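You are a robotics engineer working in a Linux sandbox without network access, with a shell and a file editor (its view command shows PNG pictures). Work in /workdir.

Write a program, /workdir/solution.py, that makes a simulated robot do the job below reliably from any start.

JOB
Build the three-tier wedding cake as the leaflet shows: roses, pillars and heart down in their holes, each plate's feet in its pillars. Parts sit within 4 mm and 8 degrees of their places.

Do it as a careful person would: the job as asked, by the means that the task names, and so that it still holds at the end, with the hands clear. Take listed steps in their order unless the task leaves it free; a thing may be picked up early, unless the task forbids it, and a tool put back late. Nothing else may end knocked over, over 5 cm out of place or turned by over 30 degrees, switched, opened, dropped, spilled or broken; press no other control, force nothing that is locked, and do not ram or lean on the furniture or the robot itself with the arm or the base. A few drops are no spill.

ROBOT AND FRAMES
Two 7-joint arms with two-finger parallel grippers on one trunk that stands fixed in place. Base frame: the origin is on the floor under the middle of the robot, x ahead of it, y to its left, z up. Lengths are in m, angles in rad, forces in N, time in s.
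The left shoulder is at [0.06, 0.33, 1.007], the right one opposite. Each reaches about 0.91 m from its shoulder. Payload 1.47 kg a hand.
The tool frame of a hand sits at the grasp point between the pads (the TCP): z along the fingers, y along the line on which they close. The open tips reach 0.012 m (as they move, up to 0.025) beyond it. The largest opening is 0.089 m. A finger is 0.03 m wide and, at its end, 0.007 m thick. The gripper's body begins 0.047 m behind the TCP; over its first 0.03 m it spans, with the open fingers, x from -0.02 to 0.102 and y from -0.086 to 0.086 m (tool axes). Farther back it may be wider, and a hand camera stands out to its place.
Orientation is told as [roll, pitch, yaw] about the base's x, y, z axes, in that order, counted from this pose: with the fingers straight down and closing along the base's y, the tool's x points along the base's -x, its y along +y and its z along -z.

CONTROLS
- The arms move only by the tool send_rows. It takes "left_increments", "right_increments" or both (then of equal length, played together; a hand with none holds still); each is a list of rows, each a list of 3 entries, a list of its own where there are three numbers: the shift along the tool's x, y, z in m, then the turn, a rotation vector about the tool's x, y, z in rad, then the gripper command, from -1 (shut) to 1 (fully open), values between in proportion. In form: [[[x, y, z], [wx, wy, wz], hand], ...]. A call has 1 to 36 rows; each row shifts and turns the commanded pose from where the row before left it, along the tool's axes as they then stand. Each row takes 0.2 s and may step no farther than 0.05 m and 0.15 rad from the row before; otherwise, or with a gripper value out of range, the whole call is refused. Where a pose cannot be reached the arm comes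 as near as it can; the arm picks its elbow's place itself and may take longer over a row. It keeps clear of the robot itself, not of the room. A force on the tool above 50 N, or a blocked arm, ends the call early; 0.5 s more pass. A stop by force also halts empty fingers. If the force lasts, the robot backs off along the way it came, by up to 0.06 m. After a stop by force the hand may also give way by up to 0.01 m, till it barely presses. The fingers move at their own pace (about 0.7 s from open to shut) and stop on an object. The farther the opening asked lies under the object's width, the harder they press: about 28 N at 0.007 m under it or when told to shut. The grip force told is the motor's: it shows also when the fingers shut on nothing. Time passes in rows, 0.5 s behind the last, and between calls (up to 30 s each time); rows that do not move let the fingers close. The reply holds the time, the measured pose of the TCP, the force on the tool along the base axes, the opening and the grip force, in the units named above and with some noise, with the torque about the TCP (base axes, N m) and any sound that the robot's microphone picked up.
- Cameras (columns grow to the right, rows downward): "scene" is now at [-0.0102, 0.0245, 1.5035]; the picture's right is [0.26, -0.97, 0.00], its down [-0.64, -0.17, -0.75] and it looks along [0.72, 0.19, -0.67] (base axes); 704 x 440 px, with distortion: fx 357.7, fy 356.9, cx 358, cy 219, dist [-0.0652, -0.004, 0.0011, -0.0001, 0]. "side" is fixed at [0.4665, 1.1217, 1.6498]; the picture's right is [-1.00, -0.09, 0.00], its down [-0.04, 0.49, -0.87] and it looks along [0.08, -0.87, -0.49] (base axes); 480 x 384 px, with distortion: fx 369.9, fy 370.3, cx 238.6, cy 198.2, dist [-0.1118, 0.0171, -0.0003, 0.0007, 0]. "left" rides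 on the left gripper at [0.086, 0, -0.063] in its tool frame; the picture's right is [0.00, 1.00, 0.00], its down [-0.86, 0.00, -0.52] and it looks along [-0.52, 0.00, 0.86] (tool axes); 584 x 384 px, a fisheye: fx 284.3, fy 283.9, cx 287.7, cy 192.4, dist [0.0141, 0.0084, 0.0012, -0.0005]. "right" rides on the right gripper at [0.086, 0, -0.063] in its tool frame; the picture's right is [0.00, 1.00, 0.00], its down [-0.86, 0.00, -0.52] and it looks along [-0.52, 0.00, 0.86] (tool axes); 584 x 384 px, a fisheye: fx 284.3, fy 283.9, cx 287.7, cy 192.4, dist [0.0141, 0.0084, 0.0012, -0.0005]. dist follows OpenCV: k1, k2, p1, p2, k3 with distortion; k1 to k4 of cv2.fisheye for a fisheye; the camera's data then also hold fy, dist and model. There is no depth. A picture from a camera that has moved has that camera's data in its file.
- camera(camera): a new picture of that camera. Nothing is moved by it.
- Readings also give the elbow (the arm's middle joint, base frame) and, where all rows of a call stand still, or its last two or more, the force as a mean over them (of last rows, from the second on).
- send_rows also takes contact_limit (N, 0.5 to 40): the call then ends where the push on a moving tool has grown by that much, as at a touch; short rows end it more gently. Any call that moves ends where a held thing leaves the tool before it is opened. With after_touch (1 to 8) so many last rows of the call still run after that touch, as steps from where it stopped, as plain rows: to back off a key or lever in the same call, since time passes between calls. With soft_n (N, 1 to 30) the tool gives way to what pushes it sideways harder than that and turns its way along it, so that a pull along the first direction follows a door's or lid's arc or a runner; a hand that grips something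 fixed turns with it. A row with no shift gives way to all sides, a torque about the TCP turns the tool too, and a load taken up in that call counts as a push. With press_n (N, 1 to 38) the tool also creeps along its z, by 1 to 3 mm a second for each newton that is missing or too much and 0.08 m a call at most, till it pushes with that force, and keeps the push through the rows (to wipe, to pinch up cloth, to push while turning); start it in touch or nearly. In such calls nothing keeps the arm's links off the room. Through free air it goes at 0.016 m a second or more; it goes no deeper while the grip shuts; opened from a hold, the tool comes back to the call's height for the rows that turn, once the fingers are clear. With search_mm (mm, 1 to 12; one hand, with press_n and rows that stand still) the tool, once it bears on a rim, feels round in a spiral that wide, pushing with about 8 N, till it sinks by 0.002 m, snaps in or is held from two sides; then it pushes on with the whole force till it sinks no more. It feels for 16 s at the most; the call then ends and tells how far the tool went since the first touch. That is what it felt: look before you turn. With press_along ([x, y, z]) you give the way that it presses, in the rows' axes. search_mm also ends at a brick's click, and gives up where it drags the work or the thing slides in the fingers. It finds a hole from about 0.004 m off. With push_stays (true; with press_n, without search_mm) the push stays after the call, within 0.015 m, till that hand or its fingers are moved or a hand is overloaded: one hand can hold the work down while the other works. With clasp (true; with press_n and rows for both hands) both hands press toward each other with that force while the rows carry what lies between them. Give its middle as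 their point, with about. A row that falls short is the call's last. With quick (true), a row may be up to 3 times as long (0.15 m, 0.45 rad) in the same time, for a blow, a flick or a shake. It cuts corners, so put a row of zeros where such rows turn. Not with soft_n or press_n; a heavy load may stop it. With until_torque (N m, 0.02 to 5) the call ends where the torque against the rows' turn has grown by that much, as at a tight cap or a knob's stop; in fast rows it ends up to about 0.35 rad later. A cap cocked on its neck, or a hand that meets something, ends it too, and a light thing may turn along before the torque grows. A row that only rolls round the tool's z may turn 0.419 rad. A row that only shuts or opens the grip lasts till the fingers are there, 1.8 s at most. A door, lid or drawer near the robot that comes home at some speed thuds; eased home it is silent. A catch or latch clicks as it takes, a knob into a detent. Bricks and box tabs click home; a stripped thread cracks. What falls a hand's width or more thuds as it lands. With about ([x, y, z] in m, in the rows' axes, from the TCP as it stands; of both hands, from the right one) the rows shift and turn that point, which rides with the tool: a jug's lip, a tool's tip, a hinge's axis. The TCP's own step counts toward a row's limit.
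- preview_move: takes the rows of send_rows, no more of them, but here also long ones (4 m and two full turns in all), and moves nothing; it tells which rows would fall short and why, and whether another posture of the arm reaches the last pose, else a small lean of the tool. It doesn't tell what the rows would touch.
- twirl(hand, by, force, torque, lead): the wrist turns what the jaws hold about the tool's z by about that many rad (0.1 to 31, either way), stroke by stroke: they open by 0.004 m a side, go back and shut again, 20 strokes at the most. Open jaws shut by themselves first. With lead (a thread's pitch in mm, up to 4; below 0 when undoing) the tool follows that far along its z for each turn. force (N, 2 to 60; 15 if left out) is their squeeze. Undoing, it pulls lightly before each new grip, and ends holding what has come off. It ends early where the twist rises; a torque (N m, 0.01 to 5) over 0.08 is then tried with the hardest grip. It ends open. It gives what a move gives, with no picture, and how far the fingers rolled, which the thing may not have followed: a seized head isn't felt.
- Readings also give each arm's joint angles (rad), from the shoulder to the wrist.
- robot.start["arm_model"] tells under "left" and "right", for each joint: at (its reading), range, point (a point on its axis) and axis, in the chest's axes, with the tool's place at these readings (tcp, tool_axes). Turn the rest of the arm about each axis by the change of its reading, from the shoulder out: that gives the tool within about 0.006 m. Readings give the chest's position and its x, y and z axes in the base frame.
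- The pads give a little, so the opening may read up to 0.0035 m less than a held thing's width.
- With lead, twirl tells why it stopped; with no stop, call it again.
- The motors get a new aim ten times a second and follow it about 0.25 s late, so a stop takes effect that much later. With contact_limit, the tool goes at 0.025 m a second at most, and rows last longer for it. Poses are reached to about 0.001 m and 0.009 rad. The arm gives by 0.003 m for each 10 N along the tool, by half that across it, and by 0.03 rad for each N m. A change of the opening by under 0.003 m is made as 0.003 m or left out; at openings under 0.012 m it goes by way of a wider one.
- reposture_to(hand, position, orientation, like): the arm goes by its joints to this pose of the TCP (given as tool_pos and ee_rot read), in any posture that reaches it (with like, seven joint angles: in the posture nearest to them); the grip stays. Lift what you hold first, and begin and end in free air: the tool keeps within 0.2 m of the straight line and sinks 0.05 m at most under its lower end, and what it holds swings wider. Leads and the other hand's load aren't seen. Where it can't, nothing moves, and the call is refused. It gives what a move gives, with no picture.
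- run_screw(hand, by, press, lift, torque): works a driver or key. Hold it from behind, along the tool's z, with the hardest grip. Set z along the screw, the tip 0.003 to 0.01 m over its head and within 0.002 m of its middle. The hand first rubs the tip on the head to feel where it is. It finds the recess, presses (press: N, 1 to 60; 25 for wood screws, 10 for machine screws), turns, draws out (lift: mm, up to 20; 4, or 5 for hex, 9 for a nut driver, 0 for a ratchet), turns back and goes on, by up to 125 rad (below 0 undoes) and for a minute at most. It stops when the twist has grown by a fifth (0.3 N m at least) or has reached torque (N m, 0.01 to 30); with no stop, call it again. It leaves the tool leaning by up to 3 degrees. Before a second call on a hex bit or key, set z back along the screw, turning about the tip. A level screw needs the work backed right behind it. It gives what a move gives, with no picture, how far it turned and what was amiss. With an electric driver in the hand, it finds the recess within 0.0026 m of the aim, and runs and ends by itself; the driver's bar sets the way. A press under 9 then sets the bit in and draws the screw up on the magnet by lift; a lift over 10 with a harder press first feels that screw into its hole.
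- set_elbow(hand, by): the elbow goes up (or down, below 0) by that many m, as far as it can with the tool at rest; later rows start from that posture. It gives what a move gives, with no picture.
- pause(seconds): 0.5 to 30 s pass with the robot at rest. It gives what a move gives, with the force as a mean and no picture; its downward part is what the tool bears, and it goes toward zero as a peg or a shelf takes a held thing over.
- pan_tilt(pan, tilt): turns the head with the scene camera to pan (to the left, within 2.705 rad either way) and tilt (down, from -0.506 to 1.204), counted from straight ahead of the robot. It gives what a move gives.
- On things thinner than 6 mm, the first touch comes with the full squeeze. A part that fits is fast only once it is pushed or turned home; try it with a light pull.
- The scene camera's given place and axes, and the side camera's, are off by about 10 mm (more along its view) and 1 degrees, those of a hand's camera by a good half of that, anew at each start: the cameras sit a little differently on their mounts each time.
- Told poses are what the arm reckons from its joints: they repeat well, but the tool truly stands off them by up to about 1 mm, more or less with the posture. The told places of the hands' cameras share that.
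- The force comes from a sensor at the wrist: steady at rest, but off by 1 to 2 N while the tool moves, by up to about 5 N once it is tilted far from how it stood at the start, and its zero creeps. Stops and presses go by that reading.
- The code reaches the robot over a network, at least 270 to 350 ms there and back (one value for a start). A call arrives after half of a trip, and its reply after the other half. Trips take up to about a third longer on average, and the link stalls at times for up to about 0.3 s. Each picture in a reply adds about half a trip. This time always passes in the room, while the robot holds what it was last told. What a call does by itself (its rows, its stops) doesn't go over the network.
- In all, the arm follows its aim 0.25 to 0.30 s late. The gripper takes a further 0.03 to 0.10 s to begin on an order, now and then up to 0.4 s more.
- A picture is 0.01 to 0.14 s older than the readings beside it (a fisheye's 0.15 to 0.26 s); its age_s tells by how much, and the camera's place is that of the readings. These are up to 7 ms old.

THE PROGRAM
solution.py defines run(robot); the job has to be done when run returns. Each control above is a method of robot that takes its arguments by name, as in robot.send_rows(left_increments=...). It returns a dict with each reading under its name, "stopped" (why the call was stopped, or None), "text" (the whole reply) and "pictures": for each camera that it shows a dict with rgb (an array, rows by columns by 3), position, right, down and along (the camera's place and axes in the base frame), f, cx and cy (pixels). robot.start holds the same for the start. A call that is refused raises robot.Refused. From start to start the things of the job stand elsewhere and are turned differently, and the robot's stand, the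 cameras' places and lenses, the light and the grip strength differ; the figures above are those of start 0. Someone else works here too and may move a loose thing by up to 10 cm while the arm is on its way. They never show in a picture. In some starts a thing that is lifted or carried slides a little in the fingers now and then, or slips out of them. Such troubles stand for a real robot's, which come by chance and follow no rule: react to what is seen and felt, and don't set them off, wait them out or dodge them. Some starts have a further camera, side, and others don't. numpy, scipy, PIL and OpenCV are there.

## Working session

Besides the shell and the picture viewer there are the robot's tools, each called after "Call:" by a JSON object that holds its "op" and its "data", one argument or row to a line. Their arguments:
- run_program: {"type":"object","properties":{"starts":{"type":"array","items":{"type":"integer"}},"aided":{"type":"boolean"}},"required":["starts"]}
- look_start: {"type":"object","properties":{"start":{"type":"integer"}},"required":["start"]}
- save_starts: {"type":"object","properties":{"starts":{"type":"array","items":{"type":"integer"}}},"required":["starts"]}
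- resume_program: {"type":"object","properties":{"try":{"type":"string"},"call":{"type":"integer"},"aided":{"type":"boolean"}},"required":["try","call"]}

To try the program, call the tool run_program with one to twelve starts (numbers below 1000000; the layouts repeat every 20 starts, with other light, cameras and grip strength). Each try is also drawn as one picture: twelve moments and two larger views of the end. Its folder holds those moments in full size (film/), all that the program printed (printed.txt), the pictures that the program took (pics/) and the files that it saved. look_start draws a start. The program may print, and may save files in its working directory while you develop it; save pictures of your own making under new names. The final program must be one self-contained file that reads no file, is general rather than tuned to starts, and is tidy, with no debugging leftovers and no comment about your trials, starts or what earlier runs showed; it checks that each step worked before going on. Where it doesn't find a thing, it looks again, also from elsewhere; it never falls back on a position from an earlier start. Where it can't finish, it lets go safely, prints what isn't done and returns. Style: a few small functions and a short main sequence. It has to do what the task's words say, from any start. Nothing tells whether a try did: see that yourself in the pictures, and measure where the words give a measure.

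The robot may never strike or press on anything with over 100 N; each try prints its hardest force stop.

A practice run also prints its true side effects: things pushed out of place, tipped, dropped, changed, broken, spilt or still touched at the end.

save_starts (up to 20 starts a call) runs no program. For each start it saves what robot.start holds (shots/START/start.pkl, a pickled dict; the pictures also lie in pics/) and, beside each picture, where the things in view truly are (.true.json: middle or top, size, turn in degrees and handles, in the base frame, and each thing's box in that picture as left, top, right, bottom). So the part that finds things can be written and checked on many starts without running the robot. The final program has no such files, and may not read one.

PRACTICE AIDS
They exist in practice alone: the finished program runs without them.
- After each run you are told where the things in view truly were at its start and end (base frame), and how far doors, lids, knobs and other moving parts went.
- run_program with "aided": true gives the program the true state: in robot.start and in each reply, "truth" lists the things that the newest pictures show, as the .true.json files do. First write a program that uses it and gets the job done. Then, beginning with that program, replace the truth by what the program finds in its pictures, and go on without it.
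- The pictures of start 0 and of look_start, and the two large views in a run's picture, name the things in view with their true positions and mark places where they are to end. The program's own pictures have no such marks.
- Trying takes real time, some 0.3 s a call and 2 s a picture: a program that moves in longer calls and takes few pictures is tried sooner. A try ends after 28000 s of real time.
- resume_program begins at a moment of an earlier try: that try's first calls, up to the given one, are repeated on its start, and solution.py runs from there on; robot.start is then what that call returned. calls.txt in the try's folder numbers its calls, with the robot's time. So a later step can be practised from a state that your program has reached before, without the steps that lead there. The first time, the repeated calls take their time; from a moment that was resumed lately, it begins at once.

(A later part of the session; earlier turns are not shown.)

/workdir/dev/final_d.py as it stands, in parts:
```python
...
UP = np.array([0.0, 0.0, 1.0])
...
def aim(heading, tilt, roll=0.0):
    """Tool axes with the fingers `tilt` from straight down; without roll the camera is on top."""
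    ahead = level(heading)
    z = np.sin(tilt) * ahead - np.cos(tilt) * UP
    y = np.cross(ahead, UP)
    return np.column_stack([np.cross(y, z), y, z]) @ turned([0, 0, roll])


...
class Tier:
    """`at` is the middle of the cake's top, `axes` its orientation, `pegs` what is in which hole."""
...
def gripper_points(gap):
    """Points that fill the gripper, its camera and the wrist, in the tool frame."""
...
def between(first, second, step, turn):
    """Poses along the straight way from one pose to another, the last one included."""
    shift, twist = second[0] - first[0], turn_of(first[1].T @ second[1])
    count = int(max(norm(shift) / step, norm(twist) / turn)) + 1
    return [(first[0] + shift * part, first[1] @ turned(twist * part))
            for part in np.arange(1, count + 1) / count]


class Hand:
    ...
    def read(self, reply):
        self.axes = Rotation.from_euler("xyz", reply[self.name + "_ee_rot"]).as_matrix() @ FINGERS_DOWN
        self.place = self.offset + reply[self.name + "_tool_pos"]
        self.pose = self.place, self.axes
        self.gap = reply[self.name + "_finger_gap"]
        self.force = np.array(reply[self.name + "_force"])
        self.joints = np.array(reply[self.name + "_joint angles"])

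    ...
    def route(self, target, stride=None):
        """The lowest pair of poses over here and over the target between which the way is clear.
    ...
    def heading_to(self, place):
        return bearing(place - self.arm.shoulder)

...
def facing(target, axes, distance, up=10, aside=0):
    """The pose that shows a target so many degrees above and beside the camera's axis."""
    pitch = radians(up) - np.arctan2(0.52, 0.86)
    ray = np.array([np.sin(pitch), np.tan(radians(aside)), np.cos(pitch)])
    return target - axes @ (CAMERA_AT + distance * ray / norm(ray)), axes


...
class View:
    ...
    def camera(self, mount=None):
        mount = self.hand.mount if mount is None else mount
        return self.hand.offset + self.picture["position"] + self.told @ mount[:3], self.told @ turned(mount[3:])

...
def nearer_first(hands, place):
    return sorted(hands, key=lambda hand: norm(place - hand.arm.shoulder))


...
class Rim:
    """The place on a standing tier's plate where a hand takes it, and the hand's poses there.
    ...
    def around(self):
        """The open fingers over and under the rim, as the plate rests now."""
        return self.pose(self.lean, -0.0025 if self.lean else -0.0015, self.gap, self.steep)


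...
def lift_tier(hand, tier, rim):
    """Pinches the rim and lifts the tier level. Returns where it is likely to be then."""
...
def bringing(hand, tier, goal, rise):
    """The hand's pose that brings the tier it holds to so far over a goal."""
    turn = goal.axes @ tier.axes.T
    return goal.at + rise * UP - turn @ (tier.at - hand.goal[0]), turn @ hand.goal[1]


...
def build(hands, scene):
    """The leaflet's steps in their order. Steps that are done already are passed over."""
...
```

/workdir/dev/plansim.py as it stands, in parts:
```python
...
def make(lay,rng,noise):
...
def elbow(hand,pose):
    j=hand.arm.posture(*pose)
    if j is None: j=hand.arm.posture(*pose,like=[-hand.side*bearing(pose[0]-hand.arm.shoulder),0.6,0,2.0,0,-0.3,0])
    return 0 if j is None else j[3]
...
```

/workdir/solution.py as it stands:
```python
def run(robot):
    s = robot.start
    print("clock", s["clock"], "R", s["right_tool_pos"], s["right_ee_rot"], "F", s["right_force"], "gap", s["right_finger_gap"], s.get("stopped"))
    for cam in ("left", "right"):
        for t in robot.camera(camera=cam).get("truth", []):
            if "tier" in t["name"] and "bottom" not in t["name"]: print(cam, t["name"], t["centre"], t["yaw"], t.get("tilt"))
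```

View /workdir/dev/m.png

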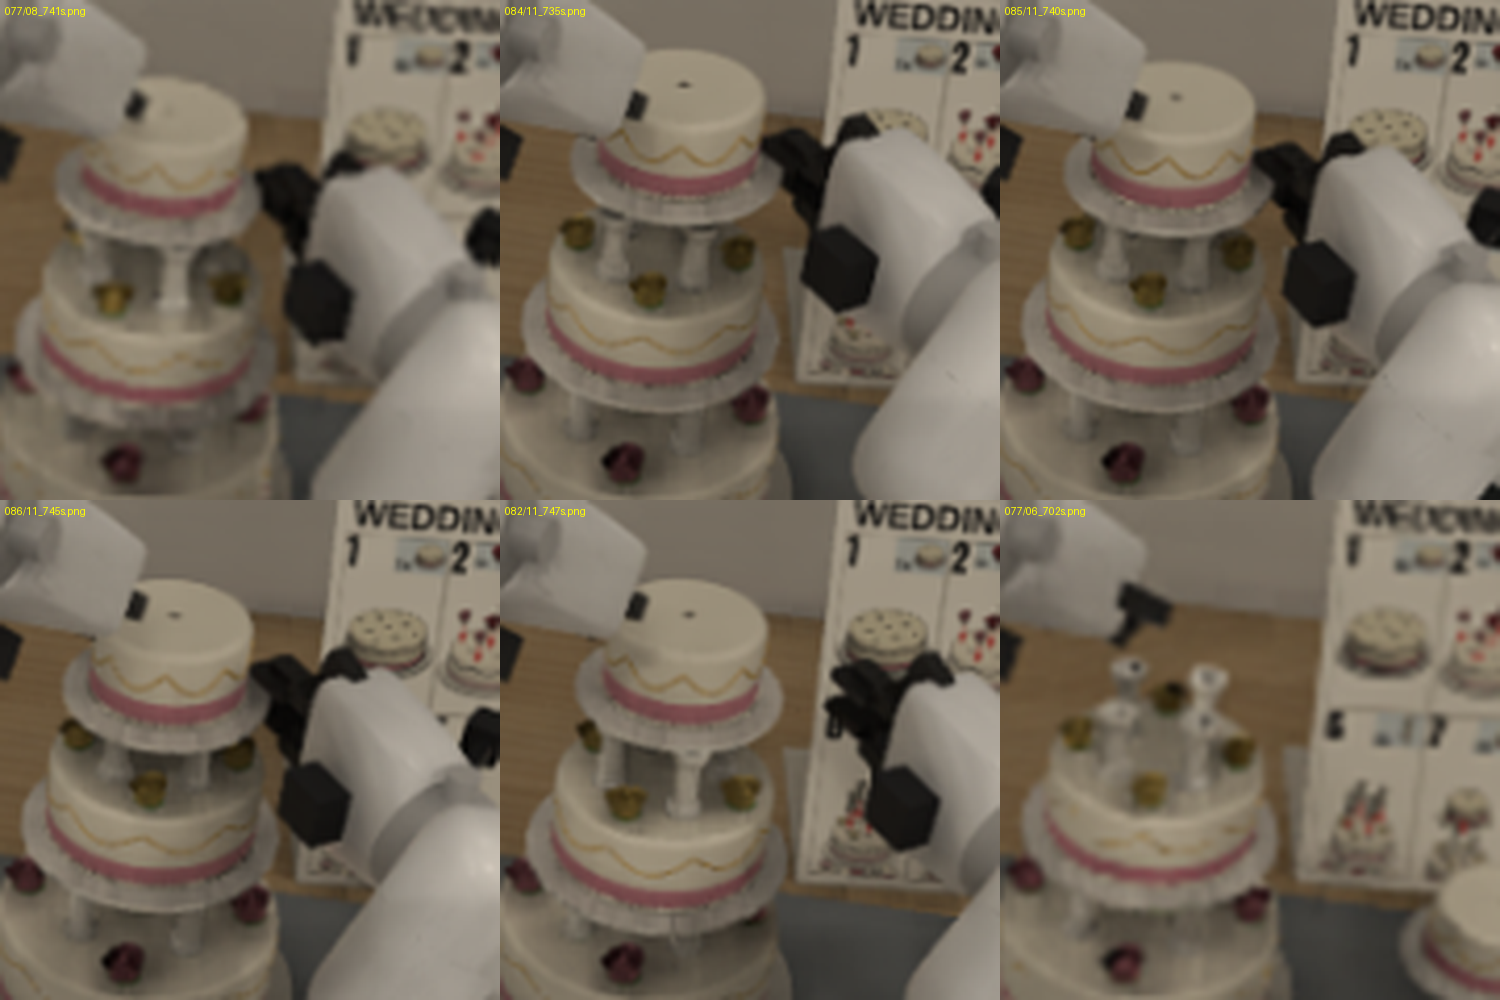

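```bash
cd /workdir; python - <<'E'
import glob,re
rows=[]
for f in sorted(glob.glob('runs/0[4-7]*/log.txt')):
    L=open(f).read().splitlines()
    for i,l in enumerate(L):
        if l.startswith('=== tier'):
            seg=[]
            for m in L[i+1:]:
                if m.startswith('===') or m.startswith('CHECKPOINT') or m.startswith('TROUBLE'): break
                seg.append(m)
            k=[j for j,m in enumerate(seg) if m.startswith('  held')]
            if not k: 
                rows.append((f[5:-8],l[9:12],'no hover')); continue
            prev=[m for m in seg[:k[0]] if ' rows ' in m][-3:]
            gaps=[re.search(r'gap (\S+)',m).group(1) for m in prev]
            meas=[m for m in seg[:k[0]] if m.startswith('measured')][-1]
            last=[m for m in seg if m.startswith('measured')][-1]
            g=lambda m:[float(x) for x in re.findall(r'\[([^\]]*)\]',m)[0].split()]
            a,b=g(meas),g(last)
            rot=[round(float(x),1) for x in re.findall(r'\[([^\]]*)\]',meas)[1].split()]
            rows.append((f[5:-8],l[9:12],gaps,[round(1000*(x-y)) for x,y in zip(a,b)],rot))
print(len(rows))
for r in rows:
    if len(r)==3 or float(r[2][-1])>0.0043 or max(map(abs,r[3][:2]))>9 or abs(r[4][0])>2 or abs(r[4][1])>2: print(r)
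E
```

```text
132
('042_start88883', 'top', 'no hover')
('045_start88883', 'top', 'no hover')
('046_start88883', 'mid', 'no hover')
('047_start88883', 'top', 'no hover')
('047_start88883', 'top', 'no hover')
('047_start88883', 'top', 'no hover')
('047_start88883', 'top', 'no hover')
('047_start88883', 'top', 'no hover')
('047_start88883', 'top', 'no hover')
('048_start88883', 'top', 'no hover')
('049_start88883', 'mid', 'no hover')
('049_start88883', 'top', 'no hover')
('049_start88883', 'top', 'no hover')
('049_start88883', 'top', 'no hover')
('049_start88883', 'top', 'no hover')
('052_start70', 'mid', 'no hover')
('052_start71', 'mid', ['0.004', '0.0044', '0.0044'], [0, -2, 9], [1.7, -0.1, 4.1])
('052_start72', 'top', 'no hover')
('053_start70', 'top', ['0.004', '0.004', '0.004'], [-12, -1, 10], [0.0, 0.0, 6.1])
('053_start74', 'mid', 'no hover')
('053_start74', 'top', ['0.004', '0.004', '0.004'], [-14, 8, 10], [0.0, 0.0, -7.6])
('053_start75', 'top', ['0.004', '0.004', '0.004'], [-10, 2, 11], [0.0, 0.0, -5.1])
('057_start76', 'mid', 'no hover')
```

```bash
cd /workdir; cat src/z_dev.py | cut -c1-250; grep -n "DEV" src/e_tier.py | cut -c1-200; cat dev/ends.py dev/endcheck.py | cut -c1-200; ls dev
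```

```text
import pickle  # DEV
np.set_printoptions(precision=4, suppress=True, linewidth=220)  # DEV
KEPT = [0]  # DEV
def log(*a):  # DEV
    with open("log.txt", "a") as f: print(*[round(float(x), 4) if isinstance(x, (float, np.floating)) else x for x in a], file=f)  # DEV
def keep(hand, view):  # DEV
    KEPT[0] += 1; log("   picture", KEPT[0], hand.name)  # DEV
    pickle.dump(dict(picture=view.picture, name=hand.name, pose=hand.pose, gap=hand.gap, mount=hand.mount, offset=hand.offset, white=hand.white), open("v%03d.pkl" % KEPT[0], "wb"))  # DEV
RESUME = None  # DEV
def checkpoint(hands, name):  # DEV
    sc = hands[0].scene  # DEV
    d = dict(mat=sc.mat, stands=sc.stands, tiers=[(t.kind.name, t.at, t.axes, t.placed, {n: k.name for n, k in t.pegs.items()}) for t in sc.tiers.values()], pegs=[(p.kind.name, p.at, p.yaw) for p in sc.pegs],  # DEV
             hands=[(h.mount, h.offset, h.white, h.opening, h.arm.__dict__) for h in hands])  # DEV
    pickle.dump(d, open("state_%s.pkl" % name.replace(" ", "_"), "wb")); log("CHECKPOINT", name, max(h.reply["clock"] for h in hands))  # DEV
def resumed(robot):  # DEV
    import base64; d = pickle.loads(base64.b64decode(RESUME)); sc = Scene(); sc.mat, sc.stands = d["mat"], d["stands"]  # DEV
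    K = {k.name: k for k in (RED, PINK, YELLOW, LONG, SHORT, HEART, BOTTOM, MIDDLE, TOP)}  # DEV
    for n, at, axes, placed, pegs in d["tiers"]: t = sc.tiers[K[n]] = Tier(K[n], at, 0); t.axes, t.placed, t.pegs = axes, placed, {i: K[k] for i, k in pegs.items()}; t.handled = placed and n != BOTTOM.name  # DEV
    for n, at, yaw in d["pegs"]: p = Peg(K[n], at); p.yaw = yaw; sc.pegs.append(p)  # DEV
    sc.stands = [s for s in sc.stands if s[2] != 0.035] + [(*t.at[:2], t.kind.riser, sc.mat + RISER_HEIGHT) for t in sc.tiers.values() if not t.placed]  # DEV
    hands, reply = [], robot.pause(seconds=0.5)  # DEV
    for name, (mount, offset, white, opening, arm) in zip(("left", "right"), d["hands"]):  # DEV
        h = Hand.__new__(Hand); h.robot, h.name, h.scene, h.mount, h.offset, h.white, h.opening = robot, name, sc, mount, offset, white, opening  # DEV
        h.calibrated = True; h.arm = Arm.__new__(Arm); h.arm.__dict__ = arm; h.side = h.arm.side; h.load, h.load_points = None, np.zeros((0, 3)); h.read(reply); h.goal = h.pose; hands.append(h)  # DEV
    return hands  # DEV
def run_resumed(robot):  # DEV
    hands = resumed(robot); scene = hands[0].scene  # DEV
    for attempt in range(ATTEMPTS):  # DEV
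        try:  # DEV
            if attempt: survey(hands, scene, attempt)  # DEV
            build(hands, scene); break  # DEV
        except (Trouble, robot.Refused) as trouble:  # DEV
            print("Trouble:", trouble); log("TROUBLE", trouble)  # DEV
            for hand in hands: hand.look()  # DEV
            robot.camera(camera="scene")  # DEV
        finally:  # DEV
            withdraw(robot, hands)  # DEV
    report(scene)  # DEV
59:    log("measured", tier.kind.name, tier.at, np.degrees(turn_of(tier.axes)), len(sightings), abs(misfit(tier, sightings)).max())  # DEV
68:    log("sockets", value, shift * 1e3)  # DEV
87:    log("lean", outline_score(view, best), outline_score(view, tier), best.at, np.degrees([np.arccos(best.axes[2, 2]), bearing(best.axes[:, 2])]))  # DEV
114:    log("leaning", leaning.at, np.degrees([np.arccos(leaning.axes[2, 2]), bearing(leaning.axes[:, 2]), leaning.yaw]), [(np.degrees([o[1].heading, o[1].steep]).round().tolist(), o[1].bite, round(fl
126:    hand.look()  # DEV
155:        hand.look()  # DEV
160:        hand.look()  # DEV
166:        log("NOTE bite", push, hand.gap) if push > 0.096 * rim.kind.plate or hand.gap > 0.0042 else None  # DEV
181:        hand.look()  # DEV
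220:        log("  held", (hand.axes.T @ (seen.at - hand.place) * 1e3).round(1))  # DEV
227:    hand.look()  # DEV
234:        log("tier down", short * 1e3)  # DEV
238:            log("tier error", (seen.at - goal.at) * 1e3)  # DEV
252:    log("=== tier", tier.kind.name)  # DEV
271:    checkpoint(hands, tier.kind.name)  # DEV
310:    if RESUME: return run_resumed(robot)  # DEV
320:            log("TROUBLE", trouble)  # DEV
321:            for hand in hands: hand.look()  # DEV
322:            robot.camera(camera="scene")  # DEV
import sys,glob,cv2,numpy as np
ds=sorted(glob.glob('/workdir/runs/%s_start*'%sys.argv[1]), key=lambda d:int(d.split('start')[1]))
tiles=[]
for d in ds:
    im=cv2.imread(sorted(glob.glob(d+'/film/*'))[-1]); h,w=im.shape[:2]
    c=im[int(.02*h):int(.74*h),int(.26*w):int(.66*w)]
    c=cv2.resize(c,(400,int(400*c.shape[0]/c.shape[1])),interpolation=cv2.INTER_CUBIC)
    c=np.clip(c*(210/np.percentile(c,99)),0,255).astype(np.uint8)
    cv2.putText(c,d.split('_')[-1],(4,18),0,0.6,(0,255,255),2); tiles.append(c)
while len(tiles)%4: tiles.append(tiles[0]*0)
cv2.imwrite('/workdir/dev/m.png',np.vstack([np.hstack(tiles[i:i+4]) for i in range(0,len(tiles),4)])); print(h,w)
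import sys; sys.path.insert(0,'/workdir/dev')
from recal import *
from multiprocessing import Pool
S.log=lambda *a:0
def last(run,h):
    f=sorted(glob.glob(f'/workdir/runs/{run}/pics/*_{h.name}.png'))[-1].split('/')[-1][:-4]
    v=load_pic(run,f); v.hand=h; v.tool=tool(v.picture); return v
def job(run):
    sc=Scene(); L,_=recal(run,'left',sc); R,_=recal(run,'right',sc); b=sc.tiers[BOTTOM]
    goal=Tier(TOP,b.at+(LONG.height+MIDDLE.height+SHORT.height+TOP.height)*UP,b.yaw)
    t=measure_tier(last(run,L),goal); p,y=centre_peg(last(run,R),HEART,goal.at)
    return '%-16s top off %s mm, turn %.1f | heart off %s mm, turn %.1f'%(run,((t.at-goal.at)[:2]*1e3).round(1),np.degrees(t.yaw-b.yaw),((p-goal.at)[:2]*1e3).round(1),np.degrees(y-b.yaw))
if __name__=='__main__':
    print('\n'.join(Pool(2).map(job,[d.split('/')[-1] for d in sorted(glob.glob('/workdir/runs/%s_*'%sys.argv[1]))])))
audit.py
base.py
bias.py
bias2.py
bite.py
bites.py
cache.py
cal.pkl
calfit.py
cam.py
common.py
endcheck.py
ends.py
final_a.py
final_b.py
final_c.py
final_d.py
fix18l.npy
fix18r.npy
lean1.py
lg.sh
m.png
m1.png
m2.png
measure.py
mk20.sh
mont.py
off.py
off2.py
old060.py
peek.py
pic.py
plan.py
plansim.py
probe1.py
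probes.py
q5.py
recal.py
recal_all.py
regrip.py
res.py
resid.py
sc.py
show.py
slide.py
src_025
src_031
src_037
src_058
src_059
src_060
src_062
src_070
sum.py
t.py
t1.py
t10.py
t11.py
t12.py
t13.py
t14.py
t15.py
t2.py
t3.py
t4.py
t5.py
t6.py
t7.py
t8.py
t9.py
tipcmp.py
tipcmp2.py
tipcmp3.py
tips.py
tipshow.py
tipstat.pkl
tipstat.py
tl.sh
u1.py
u2.py
u3.py
w1.py
w2.py
w3.py
w4.py
w5.py
x12_solution.py
```

```bash
cd /workdir; for r in 052_start70 052_start72 053_start74 057_start76; do echo "#### $r"; cat runs/$r/printed.txt | head -5; awk '/^=== tier/{p=1} /^=== peg/{p=0} p' runs/$r/log.txt | grep -B6 -m1 TROUBLE | grep -v picture | cut -c1-210; done; ls -d runs/06* runs/07* | wc -l; for d in runs/06[0-9]* runs/070*; do echo -n "$(basename $d): "; tr '\n' ' ' < $d/printed.txt | cut -c1-200; echo; done | grep -v ": The cake is built. $"
```

```text
#### 052_start70
m 13.7/-3; Trouble: the left arm was stopped (stopped (left hand): the force on the tool passed its limit at 50 N (the readings are from after the stop); the commanded pose is now the measured one)
m 12.9/-6; m 11.8/-7; t 15.1/8; t 14.7/7; t 13.8/7; t 11.6/7; t 10.7/10; The cake is built.
left rows 5 at [0.8518 0.3761 0.7943] err [ 0.5051 -0.5175  0.0143] q [-0.71  1.42  0.94  1.12  0.78  0.51 -0.71] F [ 0.5 -1.1 -0.1] gap 0.012 t 431.9 G 0.1 
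PRACTICE put back
=== tier middle tier
left rows 2 at [0.8513 0.3765 0.8597] err [-0.2474  0.1413  0.4071] q [-0.75  1.28  0.96  1.22  0.8   0.49 -0.64] F [ 0.5 -0.8  0.1] gap 0.012 t 433.9 G 0.0 
left reposture [0.7769 0.3483 0.8752] err [-0.1906 -0.5415  0.0026] q [-0.88  0.97  1.03  1.81  0.44 -0.09 -0.63] dq 0.07 gap 0.012 t 435.8 
left reposture [0.7624 0.3236 0.8462] err [ 59.7662   2.2757 -44.9019] q [-0.75  0.9   0.9   1.86  0.45 -0.15 -0.61] dq 0.9 gap 0.012 t 437.2 stopped (left hand): the force on the tool passed its limit at 50 N 
TROUBLE the left arm was stopped (stopped (left hand): the force on the tool passed its limit at 50 N (the readings are from after the stop); the commanded pose is now the measured one)
#### 052_start72
m 12.2/3; m 12.5/3; m 11.4/5; t 13.3/-2; t 12.7/1; Trouble: the right arm did not arrive (stopped in row 5 (right hand): the held thing left the tool; the commanded pose is now the measured one)
t 13.6/-20; t 11.8/-21; t 13.6/21; The cake is built.
right rows 1 at [ 0.8399 -0.2543  0.7892] err [-0.5734  2.4692  0.4035] q [-0.7   1.54  1.21  1.35  0.5   0.11 -0.64] F [ 0.5 -0.2  4.6] gap 0.005 t 1034.3 G 22.4 
right rows 5 at [ 0.8398 -0.2613  0.7967] err [ 0.0043 -0.9347 -0.8918] q [-0.76  1.65  1.31  1.33  0.52  0.2  -0.69] F [ 0.1 -1.3  0.6] gap 0.0043 t 1036.3 G 21.9 
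NOTE bite 0.0062 0.0043
right rows 5 at [ 0.8398 -0.2622  0.8157] err [ 0.2799 -0.3723 -0.1989] q [-0.8   1.76  1.42  1.31  0.55  0.3  -0.73] F [-0.2 -1.1  1.8] gap 0.0 t 1038.4 G 17.5 stopped in row 5 (right hand): the held thing lef
right rows 1 at [ 0.8398 -0.2623  0.8155] err [ 0.  -0.1 -0.2] q [-0.8   1.76  1.42  1.31  0.55  0.3  -0.73] F [-0.1 -1.3  1.8] gap 0.0119 t 1039.7 G 0.0 
right rows 5 at [ 0.8586 -0.2813  0.8153] err [ 0.0004  0.2797 -0.346 ] q [-0.74  1.74  1.39  1.17  0.53  0.39 -0.66] F [-0.1 -1.5  1.9] gap 0.0119 t 1041.6 G 0.1 
TROUBLE the right arm did not arrive (stopped in row 5 (right hand): the held thing left the tool; the commanded pose is now the measured one)
#### 053_start74
m 12.3/0; m 12.4/-1; Trouble: the left arm did not arrive (out of reach)
Trouble: the middle tier is not held firmly
m 11.5/4; t 3.0/-6; t 13.4/-3; t 5.0/7; t 0.8/-5; t 11.7/2; The cake is built.
left rows 1 at [0.8128 0.1396 0.901 ] err [0.6573 0.0175 0.0634] q [-0.55  1.3   1.02  1.28  1.12  0.66 -0.76] F [-1.  -2.1 -1.8] gap 0.004 t 500.9 G 26.2 
left rows 24 at [0.8541 0.3492 0.8157] err [-0.7892  0.2265 -0.3757] q [-0.49  1.65  0.82  0.53  0.88  1.1  -0.48] F [-0.9 -1.2 -2. ] gap 0.004 t 507.0 G 26.3 
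left rows 8 at [0.8543 0.345  0.7912] err [-0.3119 -0.1498  0.5209] q [-0.52  1.5   0.73  0.75  0.82  0.91 -0.61] F [-0.4 -2.  -0.9] gap 0.004 t 509.5 G 26.3 
left rows 1 at [0.8543 0.3452 0.7911] err [-0.1559  0.1251  0.1604] q [-0.52  1.5   0.73  0.76  0.82  0.9  -0.62] F [-0.2 -1.6  0.4] gap 0.012 t 510.8 G 0.0 
left rows 2 at [0.8547 0.3442 0.7896] err [ 0.0674  0.2741 -0.2286] q [-0.51  1.47  0.7   0.78  0.8   0.88 -0.59] F [-0.5 -1.4  0.8] gap 0.012 t 512.0 G 0.1 
left rows 5 at [0.8688 0.3544 0.7923] err [-8.234  -4.0304 -2.1326] q [-0.38  1.64  0.69  0.39  0.72  1.   -0.44] F [-0.4 -1.9  0. ] gap 0.012 t 514.6 G 0.0 
TROUBLE the left arm did not arrive (out of reach)
#### 057_start76
m 11.4/2; Trouble: the middle tier is not held firmly
m 11.2/2; t 9.6/0; t 12.3/7; The cake is built.
left rows 8 at [0.8365 0.3468 0.7906] err [0.2489 0.4684 1.4326] q [-0.85  1.58  1.21  1.28  0.46  0.34 -0.63] F [ 0.3  0.9 -0.3] gap 0.004 t 478.3 G 22.6 
left rows 1 at [0.8367 0.3465 0.7885] err [ 0.3245 -0.0658 -1.3837] q [-0.84  1.58  1.2   1.28  0.45  0.34 -0.63] F [0.1 0.2 0.3] gap 0.012 t 480.3 G 0.0 
left rows 2 at [0.836  0.3451 0.788 ] err [-0.507  -0.0363 -0.3174] q [-0.83  1.53  1.16  1.3   0.46  0.3  -0.58] F [-0.4  0.   1.8] gap 0.0115 t 481.7 G 0.0 
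left rows 5 at [0.855  0.3637 0.7916] err [-0.1001 -0.1408 -1.3825] q [-0.76  1.53  1.13  1.14  0.44  0.4  -0.52] F [0.1 0.1 0.2] gap 0.012 t 483.6 G 0.1 
left rows 7 at [0.855  0.3638 0.8913] err [-0.0501  0.0296 -0.9913] q [-0.81  1.32  1.12  1.27  0.47  0.39 -0.39] F [0.2 0.  0.3] gap 0.012 t 485.9 G 0.1 
TROUBLE the middle tier is not held firmly
52























064_start45620: ('bottom cake tier', (0.777, 0.056, 0.779)) (-90.0, 0) ('middle cake tier', (0.777, 0.055, 0.913)) (-90.0, 0) ('short pillar', (0.803, 0.029, 0.958)) (-92.0, 0) 

065_start45620: 0.12 16 [] 0.04 16 [] -0.04 16 [] ('left', 5) 16 [] ('left', 17) 16 [] ('left', 29) 16 [] ('right', 5) 16 [] ('right', 17) 15 [('top cake tier', [0.778, 0.054, 1.015], -90.0, 0), ('gold heart topper',

066_start147276: 0.12 16 [] 0.04 16 [] -0.04 16 [] ('left', 5) 16 [] ('left', 17) 16 [] ('left', 29) 16 [] ('right', 5) 16 [] ('right', 17) 16 [] ('right', 29) 16 [] scene 16 [] 

067_start147276: left 16 [] right 16 [] 0.12 16 [] 0.04 16 [('top cake tier', [0.788, 0.04, 1.015], -89.0, 0), ('gold heart topper', [0.787, 0.04, 1.062], -91.0, 0)] -0.04 16 [('top cake tier', [0.788, 0.04, 1.015], -

068_start264805: Trouble: the right arm did not arrive (stopped in row 6 (right hand): the held thing left the tool; the commanded pose is now the measured one) Trouble: the top tier lies too low for the fingers Troub


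069_start264805: start 727.5 [0.8384, -0.3001, 0.8144] [-1.569, 0.002, 2.129] gap 0.004 G 23.0 F [0.3, -0.1, -1.9] M [-0.08, -0.06, 0.04] None Traceback (most recent call last):   File "<frozen runpy>", line 203, in _


070_start186240: Trouble: the right arm did not arrive (out of reach) Trouble: no hand can bring the pink rose to its hole Trouble: the pink rose did not go into its hole Trouble: no hand can bring the pink rose to it
```

```bash
cd /workdir; sed -n 1,325p src/e_tier.py | sed -n 165,272p
```

```text
        hand.move(rim.pose(rim.lean / 2, 0.02), **SLOWLY)
        log("NOTE bite", push, hand.gap) if push > 0.096 * rim.kind.plate or hand.gap > 0.0042 else None  # DEV
        if hand.gap < 0.0044:
            return


def lift_tier(hand, tier, rim):
    """Pinches the rim and lifts the tier level. Returns where it is likely to be then."""
    kind, tier.handled = tier.kind, True
    hand.set_gap(0.0)
    tip_tier(hand, rim)
    if kind is MIDDLE or rim.bite < rim.BITE:  # the first pinch is too small for the weight
        lean_tier(hand, rim)
        deepen_bite(hand, rim)
    hand.move(rim.pose(rise=LIFT), **SLOWLY)
    if not 0.002 < hand.gap < 0.0052:
        hand.look()  # DEV
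        raise Trouble(f"the {kind.name} is not held firmly")
    plate = tier.at + (rim.slide + rim.push + 0.008) * rim.inward + (LIFT - kind.height) * UP
    outline = box_points((-kind.plate, kind.plate), (-kind.plate, kind.plate), (-FOOT_LENGTH, 0.0))
    outline = plate + outline[norm(outline[:, :2], axis=1) < kind.plate + 0.005]
    hand.load, hand.load_points = tier, (outline - hand.place) @ hand.axes
    return Tier(kind, plate + kind.height * UP, tier.yaw + hand.side * radians(6))


def put_back(hand, rim):
    """Rests the tier on its riser again, if the fingers still have it, and draws them out."""
    hand.set_gap(0.0)
    if hand.gap > 0.002:
        if hand.load:
            hand.carry(rim.pose(rise=LIFT))
        if not rim.lean:
            tip_tier(hand, rim)
            lean_tier(hand, rim)
        let_rest(hand, rim)
        hand.move(rim.around(), **SLOWLY)
    hand.release(rim.gap)
    hand.move((hand.goal[0] + 0.027 * hand.goal[1][:, 0], hand.goal[1]), step=0.006)
    hand.move(hand.raised(0.1), step=0.015)


def bringing(hand, tier, goal, rise):
    """The hand's pose that brings the tier it holds to so far over a goal."""
    turn = goal.axes @ tier.axes.T
    return goal.at + rise * UP - turn @ (tier.at - hand.goal[0]), turn @ hand.goal[1]


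def hover_tier(hand, helper, goal, over_hand):
    """Steers the held tier to just over a goal by the other hand's camera.

    A single hole doesn't tell its height; that is taken to be `over_hand` above the hand's.
    """
    for _ in range(2):
        expected = Tier(goal.kind, np.r_[goal.at[:2], hand.place[2] + over_hand], goal.yaw)
        seen = measure_tier(helper.look(), expected, loose=True)
        log("  held", (hand.axes.T @ (seen.at - hand.place) * 1e3).round(1))  # DEV
        hand.move(bringing(hand, seen, goal, HOVER), step=0.004, turn=0.02)


def seat_tier(hand, helper, lifted, goal):
    """Lowers the held tier's feet into the sockets and lets go. Returns the tier as it is seen then."""
    hand.carry(bringing(hand, lifted, goal, 2 * HOVER))
    hand.look()  # DEV
    over_hand = goal.kind.height - PLATE_THICKNESS / 2
    for offset in probe_offsets()[:1] + probe_offsets()[:13]:
        hover_tier(hand, helper, shifted(goal, np.r_[offset, 0, 0, 0]), over_hand)
        hovering = hand.goal
        hand.follow(between(hovering, hand.raised(-HOVER - 0.003), 0.001, 1), contact_limit=4)
        short = hand.place[2] - hovering[0][2] + HOVER
        log("tier down", short * 1e3)  # DEV
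        if short < FOOT_LENGTH / 2:
            hand.set_gap(0.014)
            seen = measure_tier(helper.look(), goal, loose=True)
            log("tier error", (seen.at - goal.at) * 1e3)  # DEV
            if norm(seen.at - goal.at) < 0.0035 and norm(turn_of(seen.axes @ goal.axes.T)[:2]) < radians(1.5):
                return seen
            hand.set_gap(0.0)
        elif short > FOOT_LENGTH - 0.001:  # the feet stand on the pillars' rims, which tells their height
            over_hand -= min(short - FOOT_LENGTH - 0.0005, 0.003)
        hand.move(hovering, **SLOWLY)
    raise Trouble(f"the {goal.kind.name}'s feet did not go into the pillars")


def place_tier(hands, tier, below, pillar):
    """Stands a tier on the pillars of the one below, or else back on its riser."""
    if tier.placed:
        return
    log("=== tier", tier.kind.name)  # DEV
    hand, helper = nearer_first(hands, tier.at)
    watch(hand, tier.at)
    watch(helper, below.at + (pillar.height + tier.kind.height - 0.005) * UP)
    goal = Tier(tier.kind, measure_sockets(helper.look(), below, pillar) + tier.kind.height * UP, below.yaw)
    rim, entry = choose_rim(hand, tier)
    reach_rim(hand, rim, entry)
    try:
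        seen = seat_tier(hand, helper, lift_tier(hand, tier, rim), goal)
    except Trouble:
        put_back(hand, rim)
        raise
    tier.settle(seen)
    tier.at[2], tier.placed = goal.at[2], True
    hand.release(0.014)
    outward = level(bearing(hand.place - tier.at))
    hand.move((hand.goal[0] + 0.05 * outward, hand.goal[1]), step=0.008)
    if norm(measure_tier(helper.look(), tier, loose=True).at - tier.at) > 0.004:
        raise Trouble(f"the {tier.kind.name} shifted as the hand left it")
    checkpoint(hands, tier.kind.name)  # DEV
```

```bash
cd /workdir; cat dev/plansim.py | cut -c1-220; ls runs/*/state_short_pillar.pkl | wc -l; grep -n "def route" -A26 src/b_hand.py | cut -c1-160; grep -n "def carry" -A4 src/b_hand.py
```

```text
import sys,glob,json,pickle,types,numpy as np
sys.path.insert(0,'/workdir')
import solution as S
from solution import *
from multiprocessing import Pool
S.log=lambda *a:0
np.set_printoptions(precision=1,suppress=True,linewidth=220)
def make(lay,rng,noise):
    T=json.load(open(glob.glob('/workdir/shots/%d/pics/*scene*.true.json'%lay)[0]))['things']
    start=pickle.load(open('/workdir/shots/%d/start.pkl'%lay,'rb')); sc=Scene(); sc.mat=0.7382
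    W=float(sys.argv[3]); dyaw=radians(rng.uniform(-4,4))*W; sh=np.r_[rng.uniform(-.02,.02,2)*W,0]; c0=np.array(T[0]['centre'])
    g=lambda n:[c0+sh+turned(dyaw*UP)@(np.array(t['centre'])-c0) for t in T if n in t['name']]
    b=g('bottom')[0]; yaw=radians([t['yaw'] for t in T][0]+90)+dyaw; R=turned(yaw*UP)
    sc.tiers[BOTTOM]=Tier(BOTTOM,[*b[:2],0.8212],yaw)
    sc.tiers[MIDDLE]=Tier(MIDDLE,[*g('middle')[0][:2],sc.mat+.025+.06],yaw)
    sc.tiers[TOP]=Tier(TOP,np.r_[(b+R@[0.06,-0.26,0])[:2],sc.mat+.025+.056],yaw)
    seat=sc.mat+HOLDER_HEIGHT; off=R@[-0.065,0,0]; red=b+R@[-0.15,-0.164,0]
    row=lambda dx:[red+R@[dx,-0.06*i,0] for i in range(1,5)]
    for k,ps in ((RED,[red]),(PINK,row(0)),(YELLOW,row(.07)),(LONG,g('long')),(SHORT,[p+off for p in g('long')]),(HEART,[red+R@[.07,0,0]])):
        sc.pegs+=[Peg(k,[*p[:2],seat]) for p in ps]
    for p in sc.pegs: p.true=p.at.copy(); p.at[:2]+=rng.normal(0,noise*(0.0007 if p.kind.colour=='white' else 0.0012),2)
    for p in sc.pegs[:9]: p.at[1]+=0.002
    sc.pegs[-1].yaw=yaw
    sc.stands=[(*t.at[:2],t.kind.riser,sc.mat+.025) for t in sc.tiers.values() if not t.placed]+[(*p.at[:2],.038,seat) for p in sc.pegs]
    rb=types.SimpleNamespace(start=start); return [Hand(rb,n,sc) for n in('left','right')],sc
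def elbow(hand,pose):
    j=hand.arm.posture(*pose)
    if j is None: j=hand.arm.posture(*pose,like=[-hand.side*bearing(pose[0]-hand.arm.shoulder),0.6,0,2.0,0,-0.3,0])
    return 0 if j is None else j[3]
def job(a):
    lay,seed,noise=a; hands,sc=make(lay,np.random.default_rng(seed*20+lay),noise); rows=[]
    def place(hands,peg,tier,number):
        hole=tier.holes()[0][number]
        try:
            h,pick,put=S.plan_grip(hands,peg,hole,tier.yaw)
            gp=lambda s,a:h.gaps(peg_pose(peg.kind,s,a),peg_gap(peg.kind),peg).min()*1e3
            est=gp(peg.at,pick); was=[p.at for p in sc.pegs]
            for p in sc.pegs: p.at=p.true
            true=gp(peg.at,pick)
            for p,w in zip(sc.pegs,was): p.at=w
            r=[np.degrees(bearing(pick[:,2])-tier.yaw),np.degrees(bearing(put[:,2])-tier.yaw),np.degrees(np.arccos(-pick[2,2])),est,true,gp(hole,put),100*elbow(h,peg_pose(peg.kind,hole,put)),100*elbow(h,S.above(h,peg.kin
        except Trouble: r=[np.nan]*8
        rows.append((peg.kind.name,r)); sc.pegs.remove(peg); tier.pegs[number]=peg.kind
    def ptier(hands,tier,below,pillar):
        tier.at=below.at+(pillar.height+tier.kind.height)*UP; tier.placed=tier.handled=True
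    S.place_peg,S.place_tier,S.checkpoint=place,ptier,lambda *a:0
    S.build(hands,sc); return rows
if __name__=='__main__':
    noise=float(sys.argv[1]); n=int(sys.argv[2])
    R=Pool(2).map(job,[(l,s,noise) for l in range(20) for s in range(n)]); A=np.array([[r for _,r in rows] for rows in R])
    print('name  fails turned | pick min/med/max | tilts | room est min, true min, put min | elbow put min, above min')
    for i,(nm,_) in enumerate(R[0]):
        a=A[:,i]; ok=a[~np.isnan(a[:,0])]
        print('%-13s'%nm,len(a)-len(ok),(abs(ok[:,0]-ok[:,1])>4).sum(),'|',np.percentile(ok[:,0],[0,50,100]),'|',np.unique(ok[:,2].round()),'|',ok[:,3:6].min(0),'|',ok[:,6:].min(0).round(),'| med room',np.median(ok[:,3:6
67
182:    def route(self, target, stride=None):
183-        """The lowest pair of poses over here and over the target between which the way is clear.
184-
185-        The way is straight or, with a stride, one by the joints.
186-        """
187-        opening = max(self.opening, self.gap)
188-        wanted = np.minimum(0.015, np.minimum(*(self.gaps(p, opening) for p in (self.goal, target))) - 0.003)
189-        low, best = min(self.goal[0][2], target[0][2]), (np.inf, [self.goal, target])
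190-        ways = [[self.goal, target]] + [
191-            [(np.r_[place[:2] - back * level(bearing(axes[:, 2]))[:2], max(place[2], low + rise)], axes)
192-             for place, axes in (self.goal, target)]
193-            for rise, back in product(np.arange(0.03, 0.45, 0.035), (0.0, 0.06))]
194-        for first, second in ways:
195-            middle = self.swept(first, second, stride) if stride else between(first, second, 0.015, 0.1)
196-            if middle:
197-                poses = between(self.goal, first, 0.015, 1) + middle + between(second, target, 0.015, 1)
198-                shortfall = max((wanted - self.gaps(pose, opening)).max() for pose in poses)
199-                if shortfall <= 0:
200-                    return first, second
201-                best = min(best, (shortfall, [first, second]), key=lambda option: option[0])
202-        log("route falls short by", best[0])  # DEV
203-        return best[1]
204-
205-    def travel(self, target):
206-        """Goes to a pose by the joints, so that the wrist never turns over on the way."""
207-        for stride in JOINT_STRIDES:
208-            first, second = self.route(target, stride)
220:    def carry(self, target):
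221-        """Goes to a pose slowly and without tilting what it holds."""
222-        self.move(*self.route(target), target, step=0.015, turn=0.05)
223-
224-    def unfold(self):
```

```bash
cd /workdir; cat > dev/carrysim.py <<'E'
import sys,importlib.util,glob,json,pickle,types,numpy as np
sys.argv=[sys.argv[0],sys.argv[1],sys.argv[2],sys.argv[3],sys.argv[4]]
spec=importlib.util.spec_from_file_location('solution',sys.argv[1]); S=importlib.util.module_from_spec(spec); sys.modules['solution']=S; spec.loader.exec_module(S)
sys.path.insert(0,'/workdir/dev')
import plansim as P
from solution import *
from multiprocessing import Pool
RISE=float(sys.argv[4])
def cyl(points,c,r,z0,z1):
    a=np.hypot(*(points[:,:2]-c[:2]).T)-r; b=np.maximum(points[:,2]-z1,z0-points[:,2])
    return np.where((a>0)&(b>0),np.hypot(a,b),np.maximum(a,b)).min()
def job(a):
    lay,seed=a; hands,sc=P.make(lay,np.random.default_rng(seed*20+lay),1.0); rows=[]
    def place(hands,peg,tier,number): sc.pegs.remove(peg); tier.pegs[number]=peg.kind
    def ptier(hands,tier,below,pillar):
        hand,helper=nearer_first(hands,tier.at); kind=tier.kind
        t=below.at+(pillar.height+kind.height-0.005)*UP
        hp=facing(t,aim(helper.heading_to(t),radians(52)),0.21,up=13); H=hp[0]+gripper_points(0)@hp[1].T
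        goal=Tier(kind,below.at+(pillar.height+kind.height)*UP,below.yaw); rim=Rim(hand,tier)
        def move(*poses,**k): hand.goal=hand.pose=poses[-1]; hand.place,hand.axes=poses[-1]
        hand.move=move; hand.follow=lambda *a,**k:None; hand.gap=0.004; hand.look=lambda:None; hand.goal=rim.around()
        lifted=S.lift_tier(hand,tier,rim); start=hand.goal; target=bringing(hand,lifted,goal,RISE)
        first,second=hand.route(target); way=[p for pair in zip((start,first,second),(first,second,target)) for p in between(*pair,0.01,0.05)]
        c0=start[1].T@(lifted.at-start[0]); hg=[];under=[];reach=[]
        for p in way:
            c=p[0]+p[1]@c0
            hg.append(min(cyl(H,c,kind.cake,c[2]-kind.height,c[2]),cyl(H,c,kind.plate,c[2]-kind.height,c[2]-kind.height+.006)))
            if norm((c-below.at)[:2])<kind.plate+below.kind.pillars+pillar.radius: under.append(c[2]-goal.at[2])
        for p in way[::4]: reach.append(P.elbow(hand,p))
        rows.append([1e3*norm((second[0]-target[0])[:2]),1e3*(second[0][2]-target[0][2]),1e3*min(hg),1e3*min(under),100*min(reach),1e3*(first[0][2]-target[0][2])])
        hand.load,hand.load_points=None,np.zeros((0,3))
        tier.at=goal.at; tier.placed=tier.handled=True
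    S.place_peg,S.place_tier,S.checkpoint=place,ptier,lambda *a:0
    S.build(hands,sc); return rows
if __name__=='__main__':
    A=np.array(Pool(2).map(job,[(l,s) for l in range(20) for s in range(int(sys.argv[2]))]))
    for i,n in enumerate(('middle','top')):
        print(n,'back used',(A[:,i,0]>1).sum(),'of',len(A))
        for j,m in enumerate(('back','arrives above target','helper gap','plate over pillar tops','elbow','first above target')): print('  %-24s'%m,np.percentile(A[:,i,j],[0,10,50,90,100]).round(0))
E
python dev/carrysim.py dev/final_d.py 2 1 0.024
```

```text
middle back used 0 of 40
  back                     [0. 0. 0. 0. 0.]
  arrives above target     [2. 2. 2. 2. 2.]
  helper gap               [40. 40. 40. 40. 40.]
  plate over pillar tops   [24. 24. 24. 24. 24.]
  elbow                    [ 86. 109. 123. 134. 139.]
  first above target       [2. 2. 2. 2. 2.]
top back used 0 of 40
  back                     [0. 0. 0. 0. 0.]
  arrives above target     [1. 1. 1. 1. 1.]
  helper gap               [56. 56. 56. 56. 56.]
  plate over pillar tops   [24. 24. 24. 24. 24.]
  elbow                    [121. 131. 142. 152. 164.]
  first above target       [1. 1. 1. 1. 1.]
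```

```bash
cd /workdir; cat runs/069_start264805/printed.txt | cut -c1-260 | tail -20; tail -22 runs/069_start264805/solution.py | cut -c1-220; tail -5 runs/069_start264805/calls.txt; cat runs/068_start264805/printed.txt | cut -c1-200
```

```text
start 727.5 [0.8384, -0.3001, 0.8144] [-1.569, 0.002, 2.129] gap 0.004 G 23.0 F [0.3, -0.1, -1.9] M [-0.08, -0.06, 0.04] None
Traceback (most recent call last):
  File "solution.py", line 5, in run
    show("cam", robot.camera(camera="right"))
    ~~~~^^^^^^^^^^^^^^^^^^^^^^^^^^^^^^^^^^^^^
  File "solution.py", line 3, in show
    print(tag, r["clock"], r["right_tool_pos"], r["right_ee_rot"], "gap", r["right_finger_gap"], "G", r["right_grasp_force"], "F", r["right_force"], "M", r["right_moment"], r["stopped"])
               ~^^^^^^^^^
KeyError: 'clock'
def run(robot):
    def show(tag, r):
        print(tag, r["clock"], r["right_tool_pos"], r["right_ee_rot"], "gap", r["right_finger_gap"], "G", r["right_grasp_force"], "F", r["right_force"], "M", r["right_moment"], r["stopped"])
    show("start", robot.start)
    show("cam", robot.camera(camera="right"))
    for i in range(3):
        show("pause", robot.pause(seconds=1.0))
    show("cam", robot.camera(camera="right"))
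394 720.3 s send_rows
395 721.7 s send_rows
396 725.0 s send_rows
397 727.5 s send_rows
398 727.8 s camera
Trouble: the right arm did not arrive (stopped in row 6 (right hand): the held thing left the tool; the commanded pose is now the measured one)
Trouble: the top tier lies too low for the fingers
Trouble: the top tier lies too low for the fingers
Trouble: the top tier lies too low for the fingers
Trouble: the top tier lies too low for the fingers
Trouble: the top tier lies too low for the fingers
Not in place: 1 x heart, top tier
```

```bash
cd /workdir; cat > solution.py <<'E'
import numpy as np
from scipy.spatial.transform import Rotation
def run(robot):
    def show(tag, r):
        print(tag, r["clock"], r["right_tool_pos"], "gap", r["right_finger_gap"], "G", r["right_grasp_force"], "F", r["right_force"], "M", r["right_moment"], r["stopped"])
        return r
    r = show("start", robot.start)
    robot.camera(camera="right"); robot.camera(camera="left")
    axes = Rotation.from_euler("xyz", r["right_ee_rot"]).as_matrix() @ np.diag([-1.0, 1, -1])
    up = axes.T @ np.array([0, 0, 0.0145])
    for k in range(4):
        for sign in (1, -1):
            r = show("up" if sign > 0 else "down", robot.send_rows(right_increments=[[(sign * up).tolist(), [0, 0, 0], -1]] * 13))
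            if r["stopped"]:
                robot.camera(camera="right"); return
    robot.camera(camera="right")
E
```

```text
(no output)
```

Call:
{"op": "resume_program", "data": {
  "try": "068_start264805",
  "call": 397
}}

```text
start 264805: the program ran to its end; ended at 731 s after 4 calls; force stops 0; side effects: none; picture: runs/087_start264805/film.png
truly, at the start (base frame, m): bottom cake tier middle [0.777, 0.035, 0.779], turned -90.0 degrees; pink sugar rose middle [0.627, -0.37, 0.762], turned -90.0 degrees; pink sugar rose middle [0.627, -0.31, 0.762], turned -90.0 degrees; pink sugar rose middle [0.627, -0.25, 0.762], turned -90.0 degrees; pink sugar rose middle [0.627, -0.19, 0.762], turned -90.0 degrees; large red sugar rose middle [0.627, -0.13, 0.765], turned -90.0 degrees; long pillar middle [0.682, 0.21, 0.783], turned -90.0 degrees; long pillar middle [0.682, 0.272, 0.783], turned -90.0 degrees; long pillar middle [0.682, 0.334, 0.783], turned -90.0 degrees; long pillar middle [0.682, 0.396, 0.783], turned -90.0 degrees; middle cake tier middle [0.822, 0.3, 0.79], turned -90.0 degrees; small yellow sugar rose middle [0.697, -0.37, 0.76], turned -90.0 degrees; small yellow sugar rose middle [0.697, -0.31, 0.76], turned -90.0 degrees; small yellow sugar rose middle [0.697, -0.25, 0.76], turned -90.0 degrees; small yellow sugar rose middle [0.697, -0.19, 0.76], turned -90.0 degrees; short pillar middle [0.617, 0.21, 0.773], turned -90.0 degrees
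truly, at the end (base frame, m): bottom cake tier middle [0.777, 0.035, 0.779], turned -90.0 degrees; pink sugar rose middle [0.699, 0.034, 0.822], turned -91.0 degrees; pink sugar rose middle [0.778, -0.044, 0.822], turned -91.0 degrees; pink sugar rose middle [0.778, 0.114, 0.822], turned -92.0 degrees; pink sugar rose middle [0.856, 0.035, 0.822], turned -93.0 degrees; large red sugar rose middle [0.777, 0.034, 0.825], turned -88.0 degrees; long pillar middle [0.814, -0.002, 0.843], turned -90.0 degrees; long pillar middle [0.814, 0.072, 0.843], turned -90.0 degrees; long pillar middle [0.74, -0.002, 0.843], turned -90.0 degrees; long pillar middle [0.74, 0.072, 0.843], turned -90.0 degrees; middle cake tier middle [0.778, 0.035, 0.913], turned -91.0 degrees; small yellow sugar rose middle [0.726, 0.036, 0.945], turned -92.0 degrees; small yellow sugar rose middle [0.778, -0.017, 0.945], turned -92.0 degrees; small yellow sugar rose middle [0.778, 0.087, 0.945], turned -88.0 degrees; small yellow sugar rose middle [0.83, 0.034, 0.945], turned -91.0 degrees; short pillar middle [0.803, 0.009, 0.958], turned -90.0 degrees
start 727.5 [0.8384, -0.3001, 0.8144] gap 0.004 G 23.0 F [0.3, -0.1, -1.9] M [-0.08, -0.06, 0.04] None
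up 730.1 [0.8381, -0.2991, 0.8881] gap 0.0 G 20.1 F [0.4, -0.1, -0.3] M [0.03, -0.07, 0.07] stopped in row 6 (right hand): the held thing left the tool; the commanded pose is now the measured one
```

```bash
cd /workdir; ls runs/087_start264805/pics; python -c "
from PIL import Image, ImageDraw
import glob
fs=sorted(glob.glob('runs/087_start264805/pics/*.png'))[-3:]+[sorted(glob.glob('runs/087_start264805/film/*'))[-1]]
out=Image.new('RGB',(1460,960))
for i,f in enumerate(fs):
    im=Image.open(f).convert('RGB').resize((730,480),Image.LANCZOS)
    ImageDraw.Draw(im).text((5,5),f[-16:],fill='yellow')
    out.paste(im,((i%2)*730,(i//2)*480))
out.save('dev/m.png')
"
```

```text
449_right.json
449_right.png
450_left.json
450_left.png
452_right.json
452_right.png
```

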